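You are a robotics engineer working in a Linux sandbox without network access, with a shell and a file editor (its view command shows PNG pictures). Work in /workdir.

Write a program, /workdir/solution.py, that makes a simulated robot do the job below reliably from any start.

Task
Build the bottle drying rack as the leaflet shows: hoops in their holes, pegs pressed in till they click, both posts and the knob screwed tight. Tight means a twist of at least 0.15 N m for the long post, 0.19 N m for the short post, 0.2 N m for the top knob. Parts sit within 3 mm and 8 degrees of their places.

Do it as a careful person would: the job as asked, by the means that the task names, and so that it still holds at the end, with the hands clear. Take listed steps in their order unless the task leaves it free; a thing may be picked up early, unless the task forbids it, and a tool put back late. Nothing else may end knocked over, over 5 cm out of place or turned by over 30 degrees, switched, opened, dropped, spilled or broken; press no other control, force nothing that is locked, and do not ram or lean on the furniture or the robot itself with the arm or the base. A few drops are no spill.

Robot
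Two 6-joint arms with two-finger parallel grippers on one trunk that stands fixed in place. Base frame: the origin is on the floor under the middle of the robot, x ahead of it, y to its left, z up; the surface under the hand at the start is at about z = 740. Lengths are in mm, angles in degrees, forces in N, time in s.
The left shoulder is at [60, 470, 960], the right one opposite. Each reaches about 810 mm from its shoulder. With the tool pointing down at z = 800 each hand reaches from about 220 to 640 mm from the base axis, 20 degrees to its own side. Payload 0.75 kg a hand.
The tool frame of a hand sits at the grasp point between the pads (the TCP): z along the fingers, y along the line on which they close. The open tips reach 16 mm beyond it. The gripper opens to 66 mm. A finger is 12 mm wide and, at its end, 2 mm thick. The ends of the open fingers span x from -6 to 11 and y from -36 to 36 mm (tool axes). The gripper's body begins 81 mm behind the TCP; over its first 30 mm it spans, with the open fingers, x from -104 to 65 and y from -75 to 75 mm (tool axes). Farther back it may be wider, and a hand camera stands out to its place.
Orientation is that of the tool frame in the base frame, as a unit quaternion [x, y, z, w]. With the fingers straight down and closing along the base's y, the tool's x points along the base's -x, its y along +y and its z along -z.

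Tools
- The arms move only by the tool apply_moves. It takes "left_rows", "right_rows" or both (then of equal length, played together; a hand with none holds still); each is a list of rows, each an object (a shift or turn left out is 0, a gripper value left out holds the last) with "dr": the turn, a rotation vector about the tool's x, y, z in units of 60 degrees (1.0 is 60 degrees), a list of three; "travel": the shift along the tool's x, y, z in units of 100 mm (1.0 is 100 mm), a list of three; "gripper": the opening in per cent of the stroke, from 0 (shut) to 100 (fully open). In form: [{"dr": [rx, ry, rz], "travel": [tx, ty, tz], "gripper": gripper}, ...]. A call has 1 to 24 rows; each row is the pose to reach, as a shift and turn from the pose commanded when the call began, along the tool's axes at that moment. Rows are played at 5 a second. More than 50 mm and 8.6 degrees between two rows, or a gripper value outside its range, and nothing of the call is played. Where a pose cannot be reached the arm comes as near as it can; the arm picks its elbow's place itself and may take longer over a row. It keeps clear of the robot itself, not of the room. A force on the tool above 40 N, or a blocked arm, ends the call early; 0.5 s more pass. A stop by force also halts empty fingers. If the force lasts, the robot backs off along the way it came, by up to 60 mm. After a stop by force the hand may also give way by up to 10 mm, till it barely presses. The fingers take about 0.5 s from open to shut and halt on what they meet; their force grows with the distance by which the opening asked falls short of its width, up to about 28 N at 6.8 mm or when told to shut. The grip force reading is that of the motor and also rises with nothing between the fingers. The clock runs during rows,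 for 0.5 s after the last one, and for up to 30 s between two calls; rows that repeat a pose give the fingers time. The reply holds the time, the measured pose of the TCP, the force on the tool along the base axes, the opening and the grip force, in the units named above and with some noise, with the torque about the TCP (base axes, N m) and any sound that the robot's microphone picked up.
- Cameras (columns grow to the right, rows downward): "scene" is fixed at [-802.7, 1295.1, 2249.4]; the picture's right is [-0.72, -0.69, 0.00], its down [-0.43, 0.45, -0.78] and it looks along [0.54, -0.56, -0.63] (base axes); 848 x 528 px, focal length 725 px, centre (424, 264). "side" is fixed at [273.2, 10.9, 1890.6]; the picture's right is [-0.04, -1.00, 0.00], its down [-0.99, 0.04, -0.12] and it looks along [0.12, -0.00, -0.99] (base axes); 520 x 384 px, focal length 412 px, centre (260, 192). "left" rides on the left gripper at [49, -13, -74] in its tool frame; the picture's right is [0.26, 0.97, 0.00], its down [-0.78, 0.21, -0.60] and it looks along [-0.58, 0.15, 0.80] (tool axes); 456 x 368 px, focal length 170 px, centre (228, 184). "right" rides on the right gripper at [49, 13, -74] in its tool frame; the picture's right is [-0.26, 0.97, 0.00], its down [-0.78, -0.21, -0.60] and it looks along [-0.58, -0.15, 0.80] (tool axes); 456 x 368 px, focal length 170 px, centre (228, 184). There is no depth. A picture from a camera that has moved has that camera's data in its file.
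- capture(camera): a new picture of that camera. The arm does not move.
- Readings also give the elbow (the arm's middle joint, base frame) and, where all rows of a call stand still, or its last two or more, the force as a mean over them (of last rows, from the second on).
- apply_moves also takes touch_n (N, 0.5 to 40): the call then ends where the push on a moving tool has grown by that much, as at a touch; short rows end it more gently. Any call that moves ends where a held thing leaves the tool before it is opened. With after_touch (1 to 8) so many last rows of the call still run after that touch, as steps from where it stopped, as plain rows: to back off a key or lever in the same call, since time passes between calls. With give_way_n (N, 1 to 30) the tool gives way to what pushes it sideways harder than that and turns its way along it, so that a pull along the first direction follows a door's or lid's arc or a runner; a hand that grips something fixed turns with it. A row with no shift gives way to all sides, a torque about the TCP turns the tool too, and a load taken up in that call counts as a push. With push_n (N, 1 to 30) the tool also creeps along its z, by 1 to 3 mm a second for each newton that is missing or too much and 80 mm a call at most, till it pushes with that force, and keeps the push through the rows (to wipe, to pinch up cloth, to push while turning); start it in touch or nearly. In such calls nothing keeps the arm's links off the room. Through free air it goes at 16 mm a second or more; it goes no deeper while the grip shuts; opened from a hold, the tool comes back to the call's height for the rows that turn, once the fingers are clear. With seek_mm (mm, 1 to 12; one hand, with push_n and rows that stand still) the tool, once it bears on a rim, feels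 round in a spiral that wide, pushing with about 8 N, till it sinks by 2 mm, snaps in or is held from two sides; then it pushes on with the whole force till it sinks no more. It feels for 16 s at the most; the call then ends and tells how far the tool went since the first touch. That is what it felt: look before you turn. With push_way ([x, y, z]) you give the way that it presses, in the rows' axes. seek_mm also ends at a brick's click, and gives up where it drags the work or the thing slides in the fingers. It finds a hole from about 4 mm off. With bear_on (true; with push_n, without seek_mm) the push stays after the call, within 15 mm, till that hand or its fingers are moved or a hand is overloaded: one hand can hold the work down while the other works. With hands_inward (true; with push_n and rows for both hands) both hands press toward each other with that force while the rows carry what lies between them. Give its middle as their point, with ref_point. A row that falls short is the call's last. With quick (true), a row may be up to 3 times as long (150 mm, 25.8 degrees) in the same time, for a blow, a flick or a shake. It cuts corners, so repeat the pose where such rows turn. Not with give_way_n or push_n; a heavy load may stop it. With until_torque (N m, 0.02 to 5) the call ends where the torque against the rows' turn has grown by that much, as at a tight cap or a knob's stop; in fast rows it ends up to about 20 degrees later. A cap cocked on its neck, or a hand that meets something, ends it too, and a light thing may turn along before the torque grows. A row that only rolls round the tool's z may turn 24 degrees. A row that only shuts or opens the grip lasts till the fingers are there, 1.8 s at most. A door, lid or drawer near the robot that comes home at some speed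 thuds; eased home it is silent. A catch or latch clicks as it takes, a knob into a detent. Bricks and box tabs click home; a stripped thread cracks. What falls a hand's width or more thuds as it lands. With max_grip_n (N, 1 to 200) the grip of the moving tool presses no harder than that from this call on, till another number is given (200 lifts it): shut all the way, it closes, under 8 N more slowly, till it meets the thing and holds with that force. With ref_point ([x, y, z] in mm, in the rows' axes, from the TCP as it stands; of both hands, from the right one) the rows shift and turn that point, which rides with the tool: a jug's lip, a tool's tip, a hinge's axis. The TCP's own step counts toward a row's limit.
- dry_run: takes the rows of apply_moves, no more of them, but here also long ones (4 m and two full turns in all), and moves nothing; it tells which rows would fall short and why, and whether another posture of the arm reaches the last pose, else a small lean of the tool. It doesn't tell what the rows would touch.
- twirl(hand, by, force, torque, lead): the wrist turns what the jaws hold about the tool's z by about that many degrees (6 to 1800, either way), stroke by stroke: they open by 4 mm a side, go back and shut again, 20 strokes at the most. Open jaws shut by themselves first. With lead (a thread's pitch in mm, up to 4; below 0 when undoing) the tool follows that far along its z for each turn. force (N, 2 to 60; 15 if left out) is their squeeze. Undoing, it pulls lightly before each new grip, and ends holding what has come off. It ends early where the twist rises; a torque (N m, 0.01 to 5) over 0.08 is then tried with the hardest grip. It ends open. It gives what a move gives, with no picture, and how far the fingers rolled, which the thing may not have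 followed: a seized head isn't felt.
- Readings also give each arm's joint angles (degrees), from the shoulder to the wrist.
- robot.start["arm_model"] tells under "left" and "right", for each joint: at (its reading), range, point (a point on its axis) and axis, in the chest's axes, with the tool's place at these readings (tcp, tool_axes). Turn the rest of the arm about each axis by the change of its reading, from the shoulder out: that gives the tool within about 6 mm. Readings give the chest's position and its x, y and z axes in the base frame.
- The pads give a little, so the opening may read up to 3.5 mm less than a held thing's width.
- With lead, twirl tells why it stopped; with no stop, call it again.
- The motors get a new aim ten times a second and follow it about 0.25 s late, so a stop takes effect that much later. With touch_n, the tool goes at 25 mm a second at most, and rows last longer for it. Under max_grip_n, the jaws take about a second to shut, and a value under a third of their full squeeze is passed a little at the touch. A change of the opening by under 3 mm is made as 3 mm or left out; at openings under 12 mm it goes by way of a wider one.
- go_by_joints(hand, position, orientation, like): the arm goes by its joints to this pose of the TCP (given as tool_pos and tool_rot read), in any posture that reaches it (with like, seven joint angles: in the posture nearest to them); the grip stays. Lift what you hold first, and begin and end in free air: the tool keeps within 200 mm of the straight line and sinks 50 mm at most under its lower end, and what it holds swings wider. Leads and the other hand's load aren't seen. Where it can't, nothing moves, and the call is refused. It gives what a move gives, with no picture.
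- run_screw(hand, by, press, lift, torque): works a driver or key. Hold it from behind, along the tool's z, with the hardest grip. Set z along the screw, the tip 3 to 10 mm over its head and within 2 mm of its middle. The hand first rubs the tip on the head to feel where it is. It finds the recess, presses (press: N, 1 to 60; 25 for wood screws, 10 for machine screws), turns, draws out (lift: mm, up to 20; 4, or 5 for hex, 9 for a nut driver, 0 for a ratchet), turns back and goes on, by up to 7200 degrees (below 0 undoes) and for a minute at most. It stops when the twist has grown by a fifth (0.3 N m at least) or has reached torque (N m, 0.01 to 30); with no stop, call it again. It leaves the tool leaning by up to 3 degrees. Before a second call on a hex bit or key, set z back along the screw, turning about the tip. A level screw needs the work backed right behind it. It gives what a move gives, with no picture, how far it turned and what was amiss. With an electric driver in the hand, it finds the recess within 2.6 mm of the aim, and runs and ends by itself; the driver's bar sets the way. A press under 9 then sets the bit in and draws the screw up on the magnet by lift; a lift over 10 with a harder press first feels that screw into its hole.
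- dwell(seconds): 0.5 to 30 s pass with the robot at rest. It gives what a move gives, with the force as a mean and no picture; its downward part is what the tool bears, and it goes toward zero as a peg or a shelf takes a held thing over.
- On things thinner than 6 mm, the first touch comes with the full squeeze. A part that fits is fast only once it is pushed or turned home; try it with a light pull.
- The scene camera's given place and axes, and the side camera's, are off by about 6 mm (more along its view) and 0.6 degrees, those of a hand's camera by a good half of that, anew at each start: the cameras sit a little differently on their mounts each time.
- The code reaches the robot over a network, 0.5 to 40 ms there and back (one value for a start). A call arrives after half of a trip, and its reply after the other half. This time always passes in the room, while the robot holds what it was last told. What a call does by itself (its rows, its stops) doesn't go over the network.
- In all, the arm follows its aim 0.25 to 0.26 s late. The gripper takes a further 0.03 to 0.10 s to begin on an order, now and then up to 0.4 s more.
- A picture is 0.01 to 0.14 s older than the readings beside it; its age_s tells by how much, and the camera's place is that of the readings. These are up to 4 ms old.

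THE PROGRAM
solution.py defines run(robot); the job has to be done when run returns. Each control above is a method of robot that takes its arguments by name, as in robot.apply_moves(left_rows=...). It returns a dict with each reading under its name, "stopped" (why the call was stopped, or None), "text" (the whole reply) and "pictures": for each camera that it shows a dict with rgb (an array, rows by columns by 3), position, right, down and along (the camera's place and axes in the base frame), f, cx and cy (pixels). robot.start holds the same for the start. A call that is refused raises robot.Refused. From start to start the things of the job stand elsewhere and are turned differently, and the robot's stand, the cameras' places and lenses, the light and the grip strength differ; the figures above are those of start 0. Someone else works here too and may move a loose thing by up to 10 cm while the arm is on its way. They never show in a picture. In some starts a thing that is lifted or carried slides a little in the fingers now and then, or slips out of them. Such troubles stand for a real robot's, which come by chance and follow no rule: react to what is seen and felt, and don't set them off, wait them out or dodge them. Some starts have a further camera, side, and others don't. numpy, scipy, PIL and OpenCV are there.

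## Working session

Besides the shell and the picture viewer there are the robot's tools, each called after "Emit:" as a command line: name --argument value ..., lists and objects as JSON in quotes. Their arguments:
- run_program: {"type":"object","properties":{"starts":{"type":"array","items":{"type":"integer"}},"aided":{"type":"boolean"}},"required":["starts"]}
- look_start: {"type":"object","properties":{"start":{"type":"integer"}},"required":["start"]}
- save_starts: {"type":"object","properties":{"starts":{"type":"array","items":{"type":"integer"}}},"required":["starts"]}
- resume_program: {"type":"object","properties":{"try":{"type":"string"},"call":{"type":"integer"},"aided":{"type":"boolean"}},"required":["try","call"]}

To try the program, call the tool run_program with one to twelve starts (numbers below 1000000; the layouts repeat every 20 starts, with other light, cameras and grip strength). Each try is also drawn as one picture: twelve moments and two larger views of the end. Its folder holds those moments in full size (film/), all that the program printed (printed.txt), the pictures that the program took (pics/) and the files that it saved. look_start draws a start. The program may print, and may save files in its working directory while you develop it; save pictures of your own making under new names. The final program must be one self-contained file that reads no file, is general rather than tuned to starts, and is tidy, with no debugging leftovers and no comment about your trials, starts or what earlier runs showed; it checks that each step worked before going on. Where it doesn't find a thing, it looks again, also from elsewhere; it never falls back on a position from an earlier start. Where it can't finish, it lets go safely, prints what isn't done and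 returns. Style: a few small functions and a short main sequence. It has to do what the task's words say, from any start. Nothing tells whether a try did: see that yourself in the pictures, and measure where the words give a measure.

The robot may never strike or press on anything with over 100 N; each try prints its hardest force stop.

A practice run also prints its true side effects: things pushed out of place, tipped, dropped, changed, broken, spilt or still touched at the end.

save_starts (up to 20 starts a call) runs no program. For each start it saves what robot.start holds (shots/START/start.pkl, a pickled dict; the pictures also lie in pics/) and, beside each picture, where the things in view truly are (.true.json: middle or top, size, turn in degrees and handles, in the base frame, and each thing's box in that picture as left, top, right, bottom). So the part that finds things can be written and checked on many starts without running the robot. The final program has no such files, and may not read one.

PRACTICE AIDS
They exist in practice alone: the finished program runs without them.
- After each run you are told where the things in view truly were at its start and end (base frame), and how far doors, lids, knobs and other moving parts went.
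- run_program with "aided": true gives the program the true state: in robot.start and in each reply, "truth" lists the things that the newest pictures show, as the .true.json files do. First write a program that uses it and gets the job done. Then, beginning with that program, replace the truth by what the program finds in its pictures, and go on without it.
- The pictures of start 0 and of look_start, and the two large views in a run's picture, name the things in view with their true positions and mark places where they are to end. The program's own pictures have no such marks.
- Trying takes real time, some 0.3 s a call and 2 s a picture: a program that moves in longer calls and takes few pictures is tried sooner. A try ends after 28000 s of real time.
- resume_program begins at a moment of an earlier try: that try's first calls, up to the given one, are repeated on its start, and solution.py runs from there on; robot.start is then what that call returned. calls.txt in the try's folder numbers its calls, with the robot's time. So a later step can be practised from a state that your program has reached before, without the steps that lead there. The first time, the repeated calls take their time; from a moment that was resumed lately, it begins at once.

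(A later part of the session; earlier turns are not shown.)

```bash
cd /workdir && cat src/50_world* src/60_handling*
```

```text
# ------------------------------------------------------------------ what is on the table

Grip = collections.namedtuple("Grip", "height width heading aside out", defaults=(0, 0, 0))
HOOP_GRIPS = [Grip(75, 11, 90), Grip(45, 56.6), *(Grip(z, 6.6, 0, y) for z in (45, 25) for y in (25, -25))]
PROPPED = [shift(z=6) @ turn(z=way) @ turn(y=20) @ turn(z=-way) for way in range(0, 360, 45)]  # on something's edge
PEG_GRIPS = {"orange": [Grip(z, 12) for z in (77, 55, 33)], "green": [Grip(z, 12) for z in (95, 132, 68, 40)]}


class Part(Thing):
    """A part of the rack. Its origin is at its foot, its seat is its pose on the base."""

    def __init__(self, name, shape, period, grips, rest, rise=0.0):
        super().__init__(name, shape)
        self.period = period  # it looks the same after such a turn about its axis
        self.grips = grips    # where it can be held, the best first
        self.rest = rest      # its axis' height when it lies on its side
        self.rise = rise      # what it adds to the tower's height
        self.middle = np.array([0, 0, HUB / 2 if period == 90 else max(grips).height * 0.6])
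        self.ends = [np.eye(4), shift(z=np.ptp(shape[0][0][:, 2]) + 2 * shape[0][0][:, 2].min()) @ turn(y=180)]
        self.girth = max(norm(points[:, :2], axis=1).max() for points, _ in shape)

    def width(self, grasp):
        """Its thickness between the fingers."""
        return min(self.grips, key=lambda grip: abs(wrap(bearing(grasp[:, 1]) - 90 - grip.heading, 180))
                   + abs(grasp[1, 3] - grip.aside)).width


class Bench:
    """The arms and all that is known of the table."""

    def __init__(self, robot):
        self.arms = self.right, self.left = Arm(robot, "right"), Arm(robot, "left")
        self.base, self.leaflet = Thing("rack base", base_shape()), Thing("leaflet", leaflet_shape())
        self.mat, self.insert = Thing("mat", tray_shape(*MAT_HALF)), Thing("insert", insert_shape())
        self.hoops = [Part("hoop", hoop_shape(), 180, HOOP_GRIPS, 4.5) for _ in HOOP_SLOTS]
        self.pegs = {colour: [Part(f"{colour} peg", peg_shape(colour), 10, PEG_GRIPS[colour], 7) for _ in slots]
                     for colour, slots in PEG_SLOTS.items()}
        self.posts = [Part(name, post_shape(name), 10, [Grip(z, 26) for z in (top - 8, top / 2, 12)], 13, top)
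                      for name, top in POST_BODY.items()]
        self.crowns = [Part(f"{colour} crown", crown_shape(colour), 90,
                            [Grip(18.5, 31), Grip(20, 6.4, 45, 0, tip - 6)], None, HUB)
                       for colour, (_, tip) in CROWN_ARM.items()]
        self.knob = Part("top knob", knob_shape(), 10, [Grip(29, 32)], 16)
        self.tower = [*self.crowns, self.knob, *self.posts]
        self.parts = [*self.hoops, *self.pegs["orange"], *self.pegs["green"], *self.tower]
        self.area = None

    def loose(self):
        return [part for part in self.parts if part.seat is None and all(arm.held is not part for arm in self.arms)]

    def seated(self):
        return [part for part in self.parts if part.seat is not None]

    def arms_for(self, part):
        """The arms that can set a part, first the one on whose side it is laid out."""
        return [self.right] if part in self.tower else [self.left, self.right]

    def other(self, arm):
        return self.left if arm is self.right else self.right

    def half(self, arm):
        """The part of the table that an arm searches, as (x, x, y, y)."""
        near, _, right, left = self.area
        return (near + 15, 780, -100, left) if arm is self.left else (near + 15, 780, right, 100)

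    def scene(self, *without):
        """All things that have been found, with those in a hand or on the base put in place."""
        for part in self.seated():
            part.pose = self.base.pose @ part.seat
        for arm in self.arms:
            if arm.held:
                arm.held.pose = arm.pose @ inv(arm.grasp)
        things = [self.base, self.leaflet, self.mat, self.insert, *self.parts]
        return [thing for thing in things if thing.pose is not None and thing not in without]

    def tower_seat(self):
        """The seat of the tower's next part."""
        return shift(*STUD, FLOOR + sum(part.rise for part in self.seated()))

    def ground(self, point):
        """The height of the surface at a point."""
        tower = self.base.pose @ self.tower_seat()
        if norm(tower[:2, 3] - point[:2]) < 13:
            return tower[2, 3]
        floors = (self.base, BASE_HALF, FLOOR), (self.mat, MAT_HALF, 5), (self.insert, INSERT_HALF, 5)
        for thing, half, top in floors:
            if thing.pose is not None and (abs(carry(inv(thing.pose), point)[:2]) < half).all():
                return TABLE + top
        return TABLE

    def obstacles(self, *without, over=TABLE):
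        points = np.concatenate([carry(thing.pose, thing.skin) for thing in self.scene(*without)])
        return cKDTree(points[points[:, 2] > over + 5], balanced_tree=False)


def gap(obstacles, poses, points, enough=20.0):
    """How near these points of the tool frame come to the obstacles in any of the poses."""
    moved = np.concatenate([carry(pose, points) for pose in poses])
    moved = moved[moved[:, 2] < obstacles.maxes[2] + enough]
    return obstacles.query(moved, distance_upper_bound=enough)[0].min(initial=enough)


def stances(part, floor):
    """The ways a part may stand or lie, each with the turns to try and its look-alikes."""
    likes = part.ends[:1] if part.rest else part.ends[:1] + PROPPED
    yield shift(z=floor), np.arange(0, part.period, 10 if part.period == 10 else 6), likes
    if part.rest:
        likes = [shift(z=along) @ end for along in (0, 9, -9) for end in part.ends]
        yield shift(-part.middle[2], 0, floor + part.rest) @ turn(y=90), np.arange(0, 360, 8), likes


def likeness(bench, part, pose, pictures):
    """Fits a part to the pictures, starting from a pose. Returns how well it matches, and its pose."""
    trial, views = Thing(part.name, part.shape, pose), [copy.copy(picture) for picture in pictures]
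    share, length = fit(views, bench.scene(part) + [trial], about(trial), (), (8, 7, 5, 4, 3, 2, 2))[trial]
    return share * ramp(length, 20, 60), trial.pose


def locate(bench, part, pictures, area, floor):
    """Searches the pictures for a part, standing or lying. Returns how sure the best find is, and its pose."""
    best = 0, None
    for stance, yaws, ends in stances(part, floor):
        for score, pose in search(pictures, part.shape, stance, yaws, area, bench.scene(part), count=5):
            for end in ends if score > 0.35 and best[0] < 0.7 else ():
                guess = shift(z=bench.ground(carry(pose, part.middle)) - floor) @ pose @ end
                share, found = likeness(bench, part, guess, pictures)
                if share * score ** 0.5 > best[0]:
                    best = share * score ** 0.5, found
        if best[0] > 0.7:
            break
    return best


def locate_base(bench, pictures):
    """Fits the base where it is thought to be or, failing that, where the pictures show it."""
    def poses():
        yield base.pose
        for _, pose in search(pictures, base.shape, shift(z=TABLE), np.arange(0, 360, 4),
                              (250, 720, -350, 350), slack=6):
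            yield pose

    base, before = bench.base, bench.base.pose
    for base.pose in poses():
        trials = [copy.copy(picture) for picture in pictures]
        share, length = fit(trials, bench.scene(), about(base, ON_TABLE), (), (14, 10, 8, 5, 3, 2, 2), STEADY)[base]
        if share > 0.6 and length > 100:
            return
    base.pose = before
    raise Moved(base)


def table_area(pictures):
    """The table top's extent as (x, x, y, y), from where the colour of wood sets in most sharply."""
    xs, ys = np.arange(140, 780, 4.0), np.arange(-820, 820, 4.0)
    wood = layer([(picture, np.float32(~picture.blind)) for picture in pictures], "wood", TABLE, xs, ys, 0) ** 4
    ahead = np.convolve(wood[abs(ys) < 450].mean(0), [1, 1, 0, -1, -1], "same")
    across = np.convolve(wood[:, xs > 300].mean(1), [1, 1, 0, -1, -1], "same")
    return (xs[np.argmax(ahead * (xs > 150) * (xs < 360))], xs[-1],
            ys[np.argmax(across * (abs(ys + 630) < 170))], ys[np.argmin(across * (abs(ys - 600) < 200))])


def place_fixtures(bench, pictures):
    """Finds the leaflet and the two trays, and the tray's tint in each camera."""
    foot = [(block((0, 100), (-210, 210), (0, 1)), "paper")]
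    bench.leaflet.pose = search(pictures, foot, shift(z=TABLE), np.arange(-40, 40, 2), (520, 820, -300, 300),
                                [bench.base])[0][1]
    for arm, tray, area in ((bench.left, bench.insert, (300, 600, 120, 540)),
                            (bench.right, bench.mat, (300, 600, -580, -200))):
        own = [picture for picture in pictures if picture.arm is arm]
        tray.pose = search(own, tray.shape[:1], shift(z=TABLE), np.arange(-180, 0, 3), area, [bench.base])[0][1]
        fit(own, bench.scene(), about(tray, ON_TABLE), [bench.base], (8, 5, 3))
        inside = [picture.blueness()[(paint(picture, [tray])[0] >= 0) & ~picture.blind] for picture in own]
        arm.cast = float(np.median(np.concatenate(inside)))


# ------------------------------------------------------------------ moving among things

CLEAR = 35.0  # how far the hand stands back from a grip
SLIPS = [shift(x, 0, z) @ turn(y=angle) for z in (0, 6, 12, 24, 36) for x in (0, 4, -4)
         for angle in (0, 8, -8, 18, -18)]


def load_skin(arm, opening):
    """The surface of the hand and of what it holds, in the tool frame."""
    held = [carry(inv(arm.grasp), arm.held.skin)] if arm.held else []
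    return np.concatenate([hand_skin(opening), *held])


def swing(arm, start, goal):
    """Poses on the way from start to goal by the joints."""
    first, last = arm.posture(start), arm.posture(goal)
    for count in itertools.count(int(abs(last - first).max() / 14) + 1):
        poses = [arm.true_pose(joints) for joints in np.linspace(first, last, count + 1)]
        steps = np.array([to_six(inv(a) @ b) for a, b in zip(poses, poses[1:])])
        if norm(steps[:, :3], axis=1).max() < 32 and norm(steps[:, 3:], axis=1).max() < 6.5:
            return poses[1:]


def raised(arm, pose, height):
    """The pose lifted to a height, and drawn in or out as far as the arm needs."""
    for reach in sorted(range(-200, 120, 10), key=abs):
        moved = carry(turn(z=arm.heading(pose[:3, 3])), (reach, 0, max(height - pose[2, 3], 0)))
        if arm.reaches(shift(*moved) @ pose, margin=2):
            return shift(*moved) @ pose
    return pose


def travel(bench, arm, goal, gripper=None, low=TABLE):
    """Goes to a pose over the lowest way that keeps clear of everything, the other arm parked."""
    if goal is not arm.home:
        park(bench, bench.other(arm))
    obstacles, points = bench.obstacles(arm.held), load_skin(arm, max(arm.opening, gripper or 0))[::2]
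    start, ways = arm.pose, []

    def room(poses):
        lowest = min(carry(pose, points)[:, 2].min() for pose in poses)
        return min(gap(obstacles, poses, points), lowest - TABLE)

    ends = 0.8 * room([start, goal])
    for height in range(int(max(min(start[2, 3], goal[2, 3]), low)), 1160, 25):
        first, last = raised(arm, start, height), raised(arm, goal, height)
        up, across, down = line(start, first, 20), swing(arm, first, last), line(last, goal, 20)
        spare = min(room(up + down) - min(ends, 10), room(across) - 16)
        ways.append((spare, up + across + down))
        if spare >= 0:
            break
    spare, poses = max(ways, key=lambda way: way[0])
    if spare < 0 and room(poses) < min(4, ends):
        raise Trouble(f"the {arm.name} arm finds no clear way")
    arm.run(poses, gripper)


def park(bench, arm):
    if norm(arm.pose[:3, 3] - arm.home[:3, 3]) > 30:
        travel(bench, arm, arm.home, low=TABLE + 260)


def glance(bench, arm, thing, earlier=()):
    """Measures a thing in a new picture, which it returns."""
    picture, before, fits = arm.look(), thing.pose, []
    for reaches in ((7, 5, 3, 2, 2), (24, 18, 12, 7, 5, 3, 2, 2)):
        thing.pose, views = before, [copy.copy(view) for view in (*earlier, picture)]
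        loose = about(thing, ON_TABLE if thing is bench.base else None)
        fits.append((fit(views, bench.scene(), loose, (), reaches, STEADY)[thing][0], thing.pose, views[-1]))
        if fits[0][0] > 0.7:
            break
    share, thing.pose, picture = max(fits, key=lambda found: found[0])
    if share < 0.5:
        thing.pose = before
        raise Moved(thing)
    return picture


def support(bench, part, pose, picture):
    """Fits a part from a pose. Returns by how many pixels its outline matches more than it misses, and its pose."""
    trial, view, total = Thing(part.name, part.shape, pose), copy.copy(picture), 0.0
    scene = bench.scene(part) + [trial]
    fit([view], scene, about(trial), (), (8, 7, 5, 4, 3, 2, 2))
    for (_, colour), (_, places, normals) in outline(view, scene, [trial]).items():
        miss, clear = find_edges(view, colour, places, normals, 2)
        lengths = np.minimum(norm(places - np.roll(places, 1, 0), axis=1), 5)
        total += lengths @ np.where(clear & (abs(miss) < 1.5), 1, -0.6)
    return total, trial.pose


def check_ends(bench, part, picture):
    """Makes sure that a lying part has not been taken end for end."""
    (own, _), (other, pose) = (support(bench, part, part.pose @ end, picture) for end in part.ends)
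    if other > own + 20:
        part.pose = pose
        raise Trouble(f"the {part} lies the other way round")


def check_grip(bench, arm, picture):
    """Measures how the held part sits in the fingers, where it may have slid or swung, and a crown turned."""
    part, scene, best = arm.held, bench.scene(), (0.3, arm.grasp)
    if not arm.holds(arm.width):
        raise Trouble(f"the {part} has slipped out")
    for slip in SLIPS:
        part.pose = arm.pose @ slip @ inv(arm.grasp)
        loose = {part: (arm.pose, (2.5, .5, 2, .7, 4, 4 if part in bench.crowns else .7))}
        share, length = fit([copy.copy(picture)], scene, loose, (), (7, 5, 3, 2, 2), STEADY)[part]
        merit = share * ramp(length, 0, 24) - norm(to_six(slip)) / 120
        if merit > best[0] + 0.1:
            best = merit, inv(part.pose) @ arm.pose
        if merit > 0.7:
            break
    arm.grasp = best[1]


# ------------------------------------------------------------------ choosing grips

# How far the hand may lean from a part's axis to set it on the base, to stand it up and to shift it as it lies.
SLANTS, RAISING, SHIFTING = (0, 8, 16, 24, 32, 40, 48, 55), range(0, 75, 8), range(50, 155, 10)


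@functools.cache
def grasps(part, tilts):
    """The hand's poses in a part's axes, each with a cost, the cheapest first.

    The lower grips are for a part that lies. A hoop's leg or a crown's arm serves only to move it aside.
    """
    found, own = [], cKDTree(part.skin)
    for (rank, grip), tilt, flip in itertools.product(enumerate(part.grips), tilts, (0, 180)):
        if max(tilts) > max(SLANTS) if grip.aside or grip.out else tilt >= 30 or rank < 2:
            for back in (0, 5, 9, 12, 15) if tilt > 25 and part.rest else [0]:
                grasp = (turn(z=grip.heading) @ shift(-grip.out, grip.aside, grip.height) @ downward(0, tilt, flip)
                         @ shift(-2.5 * (part.period == 90), 0, -back))
                if gap(own, [grasp], hand_skin(grip.width + JAW_ROOM), 3) > 2.5:
                    cost = (min(tilt, 45) / 15) ** 1.5 + flip / 180 + back / 5 + 2 * min(rank, 2) + grip.width / 10
                    found.append((cost, grasp))
    return sorted(found, key=lambda option: option[0])


def turned(part, pose):
    """All the poses in which the part looks as it does in this one."""
    return [pose @ turn(z=angle) for angle in range(0, 360, max(part.period, 15))]


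def awkwardness(arm, hand):
    joints = _, _, elbow, twist, pitch, roll = arm.posture(hand)
    return (abs(twist) / 40 + abs(roll) / 120 + 3 * ramp(pitch, 35, 12) + 3 * ramp(elbow, 45, 24)
            + 3 * sum(abs(joints - mishap).max() < 18 for mishap in arm.mishaps))


def surroundings(bench, part, pose):
    """The obstacles round a part that rests in a pose, and the height of the surface under it."""
    ground = bench.ground(carry(pose, part.middle))
    return bench.obstacles(part, over=ground), ground


def way_in(hand):
    """Poses on the hand's way to a grip: down from above, then along its fingers."""
    back = hand @ shift(z=-CLEAR)
    return [hand, hand @ shift(z=-CLEAR / 2), *(shift(z=height) @ back for height in range(0, 120, 20))]


def best_turn(arm, part, pose, grasp, room):
    """The cost and the turn of a resting part for which the hand gets to it best."""
    obstacles, ground = room
    points, options, best = hand_skin(part.width(grasp) + JAW_ROOM), [], (np.inf, None)
    for variant in turned(part, pose):
        hand = variant @ grasp
        if (arm.reaches(hand, 4) and (points @ hand[2, :3]).min() + hand[2, 3] > ground - 1
                and arm.reaches(hand @ shift(z=-CLEAR), 1) and arm.reaches(shift(z=CLEAR) @ hand, 1)):
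            options.append((awkwardness(arm, hand) + 12 * abs(hand[2, 1]), variant))
    for cost, variant in sorted(options, key=lambda option: option[0]):
        if cost < best[0]:
            clear = gap(obstacles, way_in(variant @ grasp), points, 14)
            if clear > 4 and cost + (14 - clear) / 2 < best[0]:
                best = cost + (14 - clear) / 2, variant
    return best


def plan(bench, arm, part, start, goals, tilts):
    """How to take a part from start to the first goal that works: (start, grasp, goal) or None."""
    here = surroundings(bench, part, start)
    grips = [(cost, grasp, functools.cache(functools.partial(best_turn, arm, part, start, grasp, here)))
             for cost, grasp in grasps(part, tilts)]
    for goal in goals if any(take()[0] < np.inf for _, _, take in grips) else ():
        best, there = (np.inf, None), surroundings(bench, part, goal)
        for cost, grasp, take in grips:
            if cost < best[0] and cost + take()[0] < best[0]:
                effort, end = best_turn(arm, part, goal, grasp, there)
                if cost + take()[0] + effort < best[0]:
                    best = cost + take()[0] + effort, (take()[1], grasp, end)
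        if best[1]:
            return best[1]
    return None


# ------------------------------------------------------------------ taking and putting

def approach(bench, arm, thing, grasp, opening):
    """Brings the open fingers round a thing, measuring it on the way."""
    travel(bench, arm, thing.pose @ grasp @ shift(z=-CLEAR), opening)
    first = glance(bench, arm, thing)
    if lean(thing.pose) > 45:
        check_ends(bench, thing, first)
    arm.glide(thing.pose @ grasp @ shift(z=-20), pace=10)
    glance(bench, arm, thing, [first])
    arm.settle(shift(z=3 * (lean(thing.pose) > 45)) @ thing.pose @ grasp, within=2)


def pick(bench, arm, part, grasp):
    """Takes a part and lifts it. For one that lies, the fingertips feel their way down to the surface."""
    approach(bench, arm, part, grasp, part.width(grasp) + JAW_ROOM)
    for depth in (0, 2.5, 5) if lean(part.pose) > 45 else ():
        if norm(arm.force) < 10:
            arm.push(shift(z=-depth) @ part.pose @ grasp)
    if norm(arm.force) > 10:
        arm.relax()
    arm.grip(0)
    if not arm.holds(part.width(grasp)):
        raise Moved(part)
    along_pads = to_six(inv(part.pose @ grasp) @ arm.pose) * (1, 0, 1, 0, 1, 0)
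    arm.held, arm.grasp, arm.width = part, grasp @ to_pose(along_pads), part.width(grasp)
    arm.glide(shift(z=25) @ arm.pose, pace=7)


def let_go(arm):
    """Stops pressing, opens the fingers and draws them back."""
    arm.relax()
    if arm.held:
        arm.held.pose, arm.held = arm.pose @ inv(arm.grasp), None
    arm.grip(arm.opening + JAW_ROOM + 1)
    arm.glide(arm.pose @ shift(z=-CLEAR), pace=10)


def free_spots(bench, arm, part):
    """Poses in which a part can stand clear of everything near an arm, the best first."""
    tray = bench.mat if arm is bench.right else bench.insert
    others, spots = cKDTree(bench.obstacles(part, over=TABLE + 5).data[:, :2]), []
    xs, ys = np.arange(bench.area[0] + 70, 600, 20), tray.place[1] + arm.side * np.arange(-260, 240, 20)
    for spot in block(xs, ys, [0]):
        grounds = {bench.ground(spot + corner) for corner in block((-35, 35), (-35, 35), [0])}
        room = others.query(spot[:2])[0]
        edge = min(abs(spot[1] - side) for side in bench.area[2:])
        inward = arm.side * (tray.place[1] - spot[1]) > 65
        flaws = (len(grounds) > 1) + max(45 + part.girth - room, 0) / 10 + ramp(edge, 110, 60) + 1.5 * inward
        cost = 200 * flaws + abs(norm(spot[:2] - arm.shoulder[:2]) - 440) / 3 - min(room, 110)
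        spots.append((cost, spot + max(grounds) * UP))
    chosen = []
    for _, spot in sorted(spots, key=lambda option: option[0]):
        if all(norm(spot - other) > 50 for other in chosen):
            chosen.append(spot)
    return [shift(*spot) for spot in chosen[:8]]


def put_down(bench, arm, pose):
    travel(bench, arm, shift(z=25) @ pose @ arm.grasp)
    check_grip(bench, arm, arm.look())
    arm.settle(shift(z=6) @ pose @ arm.grasp, within=3)
    arm.push(shift(z=-4) @ pose @ arm.grasp)
    let_go(arm)


def lay_down(bench, arm):
    """Lowers the held part, as it hangs under the hand, on to a free spot."""
    spot = free_spots(bench, arm, arm.held)[0]
    hand = spot @ downward(arm.heading(spot[:, 3])) @ shift(z=-load_skin(arm, arm.opening)[:, 2].max())
    put_down(bench, arm, hand @ inv(arm.grasp))


def lying_spots(bench, arm, part, spots, goals, tilts):
    """Poses in which a part can lie on free spots so that the arm can take it on to one of the goals, if any."""
    for angle, spot in itertools.product((110, -110, 135, -135, 80, -80, 180, 45, -45), spots):
        pose = spot @ turn(z=arm.heading(spot[:, 3]) + angle) @ shift(-part.middle[2], 0, part.rest) @ turn(y=90)
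        room, outer = surroundings(bench, part, pose), carry(pose, part.skin)[:, :2]
        if (gap(room[0], [pose], part.skin) > 5 and (outer > np.add(bench.area[::2], 20)).all()
                and (outer < np.add(bench.area[1::2], -20)).all()
                and any(best_turn(arm, part, pose, grasp, room)[0] < 5 for _, grasp in grasps(part, SLANTS[-2:]))
                and (not goals or plan(bench, arm, part, pose, goals, tilts))):
            yield pose


def bring_near(bench, part, goals=(), may_topple=False):
    """Stands a part near an arm or, if that cannot be done at once, lays it there. Returns whether it could."""
    for arm in bench.arms_for(part):
        spots = free_spots(bench, arm, part)
        way = part in bench.tower and plan(bench, arm, part, part.pose, spots, RAISING)
        if not way and (may_topple or lean(part.pose) > 45):
            onward = (spots, RAISING) if part in bench.tower else (goals, SLANTS[-2:])
            way = plan(bench, arm, part, part.pose, lying_spots(bench, arm, part, spots, *onward), SHIFTING)
        if way:
            part.pose, grasp, goal = way
            pick(bench, arm, part, grasp)
            put_down(bench, arm, goal)
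            return True
    return False


def make_room(bench, part):
    """Moves aside one of the parts that stand round a fallen one, the tall and near first."""
    def distance(other):
        return norm(other.place - carry(part.pose, part.middle)) - other.middle[2]

    standing = [other for other in bench.loose() if other.pose is not None and lean(other.pose) < 45 < lean(part.pose)]
    return any(distance(other) < 60 and bring_near(bench, other, may_topple=other not in bench.tower)
               for other in sorted(standing, key=distance))


def clear_way(bench):
    """Takes loose parts away from between the trays, where the base has to move."""
    right, left = bench.mat.place[1] + 110, bench.insert.place[1] - 110
    for part in bench.loose():
        if part.pose is not None and right < carry(part.pose, part.middle)[1] < left:
            bring_near(bench, part)
```

```bash
cd /workdir && cat src/62_survey* src/65_base*
```

```text
# ------------------------------------------------------------------ looking round
# Views are (x, y) looked at, the hand's height and its roll.

SWEEPS = {"right": [(580, -60, 260, 0), (400, -150, 260, 60), (560, -230, 260, -20),
                    (380, -330, 250, 0), (560, -430, 260, -40), (430, -520, 280, -90)],
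          "left": [(430, 200, 290, -50), (450, 280, 290, 0), (420, 400, 290, 60)]}
MIDDLE = [(360, 0, 270, -40), (500, 60, 270, 0), (340, 160, 270, 30)]
ELSEWHERE = [(0, 0, 0, 0), (-50, 40, 10, 35), (30, -50, 20, -35)]


def sweep(arm, views):
    pictures = []
    for x, y, height, roll in views:
        arm.glide(view_pose(arm, (x, y, TABLE), height, roll))
        pictures.append(arm.look())
    arm.glide(arm.home)
    return pictures


def hunt(bench, part, pictures):
    """Searches for a part on its arm's side, on the tower, on the base and on the other side."""
    x, y, top = (bench.base.pose @ bench.tower_seat())[:3, 3]
    corners = carry(bench.base.pose, block(*np.outer(BASE_HALF, (-1, 1)), [0]))
    own, best = bench.arms_for(part)[0], (0, None)
    for arm, area, floor in ((own, bench.half(own), TABLE + 3), (own, (x - 12, x + 12, y - 12, y + 12), top),
                             (own, np.sort(corners.T[:2])[:, ::3].ravel(), TABLE + FLOOR),
                             (bench.other(own), bench.half(bench.other(own)), TABLE + 3)):
        if best[0] < 0.6:
            views = [picture for picture in pictures if picture.arm is arm]
            best = max(best, locate(bench, part, views, area, floor), key=lambda find: find[0])
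    return best


def locate_parts(bench, pictures):
    """Finds each loose part where it was before or else anywhere, the plain cases first."""
    place_fixtures(bench, pictures)
    for picture in pictures:
        picture.mask_room(bench.area)
    for part in bench.loose():
        if part.pose is not None:
            share, pose = likeness(bench, part, part.pose, pictures)
            part.pose = pose if share > 0.6 else None
    for enough, part in itertools.product((0.66, 0.42), bench.loose()):
        if part.pose is None:
            sure, pose = hunt(bench, part, pictures)
            part.pose = pose if sure > enough else None


def survey(bench):
    """Calibrates both arms on the base and finds everything on the table."""
    views, pictures, fingers, bench.base.pose = [], [], {}, None
    for arm in bench.arms:
        arm.offsets, arm.mount = np.zeros(6), to_pose(MOUNTS[arm.name])
        arm.glide(arm.home, gripper=STROKE)
    for arm in bench.arms:
        own = gather_views(arm, bench.base)
        views += own
        own += sweep(arm, SWEEPS[arm.name])
        fingers[arm] = sight_fingers(arm, own)
        pictures += own
    if solve_offsets(views, fingers, [bench.base]) > 0.5:
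        raise Trouble("the views of the base do not agree")
    for picture in pictures:
        picture.place()
    bench.area = table_area(pictures)
    locate_parts(bench, pictures)


def look_round(bench, attempt):
    """Finds everything anew, each time from other places."""
    pictures = []
    for arm, views in ((bench.right, SWEEPS["right"]), (bench.left, MIDDLE + SWEEPS["left"])):
        arm.grip(STROKE)
        pictures += sweep(arm, np.add(views, ELSEWHERE[attempt % len(ELSEWHERE)]))
    locate_base(bench, pictures)
    locate_parts(bench, pictures)


def count_parts(bench):
    for part in bench.loose():
        if part.pose is None:
            raise Trouble(f"no {part} is to be seen")


# ------------------------------------------------------------------ drawing the base within reach
# Places on the table are complex numbers here; the base's pose is (centre, facing).

PIVOT = 175.0  # the radius of gyration of the base's friction
CELL = 4.0
HANDLE_ROOM = 32.0


def flat(points):
    points = np.asarray(points, float)
    return points[..., 0] + 1j * points[..., 1]


def overreach(bench, centre, facing):
    """How far the hoops' slots, the pegs' slots and the stud lie beyond easy reach."""
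    def distance(arm, place):
        return abs(centre + facing * place - flat(arm.shoulder))

    hoops = [np.minimum(*(distance(bench.left, flat(slot) + tilt) for tilt in (60j, -60j))) - 570
             for slot in HOOP_SLOTS]
    pegs = [distance(bench.left, flat(slot)) - 635 for slots in PEG_SLOTS.values() for slot in slots]
    return np.maximum([np.max(hoops, 0), np.max(pegs, 0), 2 * (distance(bench.right, flat(STUD)) - 525)], 0)


def slant_strain(arm, slot, facing):
    """How badly a hand that leans along the base gets to a slot: too far, or with the wrist straight."""
    way = facing * np.sign(((slot - flat(arm.shoulder)) / facing).real)
    wrist = slot - 0.75 * HAND * way - flat(arm.shoulder)
    level = np.minimum(abs(wrist) / (UPPER_ARM + FOREARM), 1)
    straight = 0.75 * level * np.cos(np.angle(way / wrist)) + 0.66 * np.sqrt(1 - level ** 2)
    return ramp(level, .88, 1) + ramp(straight, .85, 1)


def hindrance(bench, centre, facing):
    """How much the base crowds parts that lie beside it, or stands amiss for setting a fallen hoop."""
    total = np.zeros(np.shape(centre))
    for part in bench.loose():
        if part.pose is not None and lean(part.pose) > 45:
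            middle = carry(part.pose, part.middle)
            spot = (flat(middle) - centre) / facing
            if middle[2] < TABLE + FLOOR:
                total += 80 * ramp(np.maximum(abs(spot.real) - BASE_HALF[0], abs(spot.imag) - BASE_HALF[1]), 50, -10)
            if part in bench.hoops:
                slot = flat(next_seats(bench, [part], HOOP_SLOTS)[part][:, 3])
                arm = bench.left if abs(flat(middle - bench.left.shoulder)) < 690 else bench.right
                total += 120 * slant_strain(arm, centre + facing * slot, facing)
    return total


def free_space(bench):
    """A function that tells how far the base's outline is from other things and the table's edge."""
    taken = np.ones((400, 250), np.uint8)
    taken[:, :int((bench.area[0] - 4) / CELL)] = 0
    for thing in bench.scene(bench.base, *bench.seated()):
        points = carry(thing.pose, thing.skin)
        cells = np.int32(np.round((points[points[:, 2] < TABLE + 60, :2] + (0, 800)) / CELL))
        if len(cells) and bench.ground(thing.place) < TABLE + FLOOR:
            cv2.fillConvexPoly(taken, cv2.convexHull(cells), 0)
    space = CELL * (cv2.distanceTransform(taken, cv2.DIST_L2, 5) - cv2.distanceTransform(1 - taken, cv2.DIST_L2, 5))
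    corners = flat([(1, 1), (-1, 1), (-1, -1), (1, -1)] * np.array(BASE_HALF)) / CELL
    rim = np.concatenate([np.linspace(a, b, int(abs(b - a) / 5), endpoint=False)
                          for a, b in zip(corners, np.roll(corners, 1))])
    table = np.array([np.min([np.roll(space, (-round(at.imag), -round(at.real)), (0, 1)) for at in rim * facing], 0)
                      for facing in np.exp(1j * np.radians(np.arange(0, 180, 2)))])

    def clearance(centre, facing):
        cells = (centre + 800j) / CELL + (.5 + .5j)
        return table[np.int32(np.round(np.angle(facing, True) / 2)) % 90,
                     np.int32(cells.imag).clip(0, 399), np.int32(cells.real).clip(0, 249)]

    return clearance


def pulled(centre, facing, handle, move):
    """The base's pose after a point of it has been drawn along a straight line."""
    angle = np.angle(facing * handle / move)
    swung = 2 * np.arctan(np.tan(angle / 2) * np.exp(-abs(move * handle) / (PIVOT ** 2 + abs(handle) ** 2)))
    after = facing * np.exp(1j * (swung - angle))
    return centre + move + (facing - after) * handle, after


def free_handles(bench):
    """The empty sockets and the stud or, once all are filled, the sockets of the short pegs."""
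    places = [(x, y + 25) for x, y in HOOP_SLOTS[::2]] + [*PEG_SLOTS["orange"], *PEG_SLOTS["green"], STUD]
    seats = [part.seat[:2, 3] for part in bench.seated()]
    return flat([place for place in places if all(norm(seat - place) > 30 for seat in seats)] or PEG_SLOTS["orange"])


def next_pulls(bench, clearance, centre, facing):
    """All the pulls from these poses: (pose's index, handle, move, effort, centre, facing)."""
    handles = free_handles(bench)[:, None, None]
    moves = np.exp(1j * np.radians(np.arange(0, 360, 15)))[:, None] * np.arange(14, 170, 14)
    centre, facing = centre[:, None, None, None], facing[:, None, None, None]
    before, start = clearance(centre, facing), centre + facing * handles
    reach = np.min([np.maximum(abs(start - flat(arm.shoulder)), abs(start + moves - flat(arm.shoulder)))
                    for arm in bench.arms], 0)
    centre, facing = pulled(centre, facing, handles, moves)
    room = np.minimum.accumulate(clearance(centre, facing), axis=-1)
    effort = 4 + abs(moves) / 100 + 0.4 * np.maximum(20 - room, 0) + np.maximum(reach - 620, 0) / 10
    chosen = node, handle, way, length = np.nonzero((room >= np.minimum(before - 1, 6)) & (reach < 660))
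    return node, handles[handle, 0, 0], moves[way, length], effort[chosen], centre[chosen], facing[chosen]


def best_pulls(bench, needs):
    """Searches the chains of pulls. Returns the first pulls (handle, move) that help, best first."""
    clearance, cheapest = free_space(bench), np.full((40, 80, 36), np.inf)
    centre, facing, effort = flat([bench.base.place]), flat([bench.base.pose[:, 0]]), np.zeros(1)
    now, firsts, found = (needs @ overreach(bench, centre, facing) + hindrance(bench, centre, facing))[0], None, {}
    while len(centre):
        node, handle, move, more, centre, facing = next_pulls(bench, clearance, centre, facing)
        firsts, effort = np.c_[handle, move] if firsts is None else firsts[node], effort[node] + more
        costs = effort + needs @ overreach(bench, centre, facing) + hindrance(bench, centre, facing)
        order = np.argsort(costs)
        for index in order[:1000]:
            if costs[index] < found.get(tuple(firsts[index]), now):
                found[tuple(firsts[index])] = costs[index]
        cells = np.ravel_multi_index(np.int32([centre.real // 24, centre.imag // 24, np.angle(facing, True) // 10]),
                                     cheapest.shape, mode="wrap")
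        keep = order[np.unique(cells[order], return_index=True)[1]]
        keep = keep[effort[keep] + 4 < np.minimum(cheapest.flat[cells[keep]], min(found.values(), default=now))]
        cheapest.flat[cells[keep]] = effort[keep]
        centre, facing, effort, firsts = centre[keep], facing[keep], effort[keep], firsts[keep]
    return sorted(found, key=found.get)


def pull_grip(bench, handle, move):
    """The arm and the pose in the base's axes in which it can best make a pull, or None."""
    base, options = bench.base, []
    spot = shift(handle.real, handle.imag, FLOOR + 7)
    for arm, heading, tilt, flip in itertools.product(bench.arms, range(0, 360, 15),
                                                      (0, 12, 24, 36), (0, 180)):
        grasp = spot @ downward(heading, tilt, flip) @ shift(-3, 0, -12)
        hand = base.pose @ grasp
        ends = [hand, shift(move.real, move.imag) @ hand]
        if (tilt or not flip) and all(arm.reaches(end, 5) and arm.reaches(end @ shift(z=-CLEAR), 2) for end in ends):
            across = abs(np.sin(np.angle(flat(hand[:, 1]) / move)))
            options.append((max(awkwardness(arm, end) for end in ends) + tilt / 15 + 2 * across, arm, grasp))
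    after = pulled(flat(base.place), flat(base.pose[:, 0]), handle, move)[1] / flat(base.pose[:, 0])
    swung = base.pose @ spot @ turn(z=-np.angle(after, True)) @ inv(spot)
    points = np.concatenate([base.skin, *(carry(part.seat, part.skin) for part in bench.seated())])
    points = carry(base.pose, points[(norm(points - spot[:3, 3], axis=1) > 14) & (points[:, 2] > RIM + 1)])
    own, others = cKDTree(points), bench.obstacles(base, *bench.seated())
    for _, arm, grasp in sorted(options, key=lambda option: option[0])[:40]:
        hands = way_in(base.pose @ grasp)
        if (gap(own, hands + [swung @ grasp], hand_skin(HANDLE_ROOM)) > 7 and
                gap(others, [shift(step.real, step.imag) @ hands[0] for step in np.linspace(0, move, 5)],
                    hand_skin(HANDLE_ROOM)) > 12):
            return arm, grasp
    return None


def view_base(bench, arm, roll=0.0):
    travel(bench, arm, view_pose(arm, bench.base.place, 270, roll))
    locate_base(bench, [arm.look()])


def drag(bench, arm, grasp, move):
    """Takes the base by a socket or the stud and draws it along."""
    base = bench.base
    approach(bench, arm, base, grasp, HANDLE_ROOM)
    arm.grip(0)
    if not 4 < arm.opening < 21:
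        raise Moved(base)
    start, handle = arm.pose, flat(carry(grasp, (3, 0, 12)))
    goal = shift(move.real, move.imag) @ start
    arm.play(line(start, goal, 7))
    lag = flat(goal[:, 3] - arm.pose[:, 3])
    arm.play(line(goal, shift(lag.real, lag.imag) @ goal, 7))
    centre, facing = pulled(flat(base.place), flat(base.pose[:, 0]), handle, flat(arm.pose[:, 3] - start[:, 3]))
    base.pose = shift(centre.real, centre.imag, TABLE) @ turn(z=np.angle(facing, True))
    let_go(arm)
    view_base(bench, arm)


def arrange(bench, needs):
    """Draws the base to where the arms reach its hoop slots, peg slots and stud, as far as needed."""
    visited = []
    while len(visited) < 16 and not any(arm.held for arm in bench.arms):
        pose = centre, facing = flat(bench.base.place), flat(bench.base.pose[:, 0])
        strain = overreach(bench, *pose) @ np.round(needs) + hindrance(bench, *pose)
        if not strain or any(abs(centre - c) + PIVOT * abs(facing - f) < 10 for c, f in visited[:-1]):
            return
        if not visited:
            clear_way(bench)
        visited.append(pose)
        for handle, move in best_pulls(bench, needs)[:30]:
            grip = pull_grip(bench, handle, move)
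            if grip:
                drag(bench, *grip, move)
                break
        else:
            return
```

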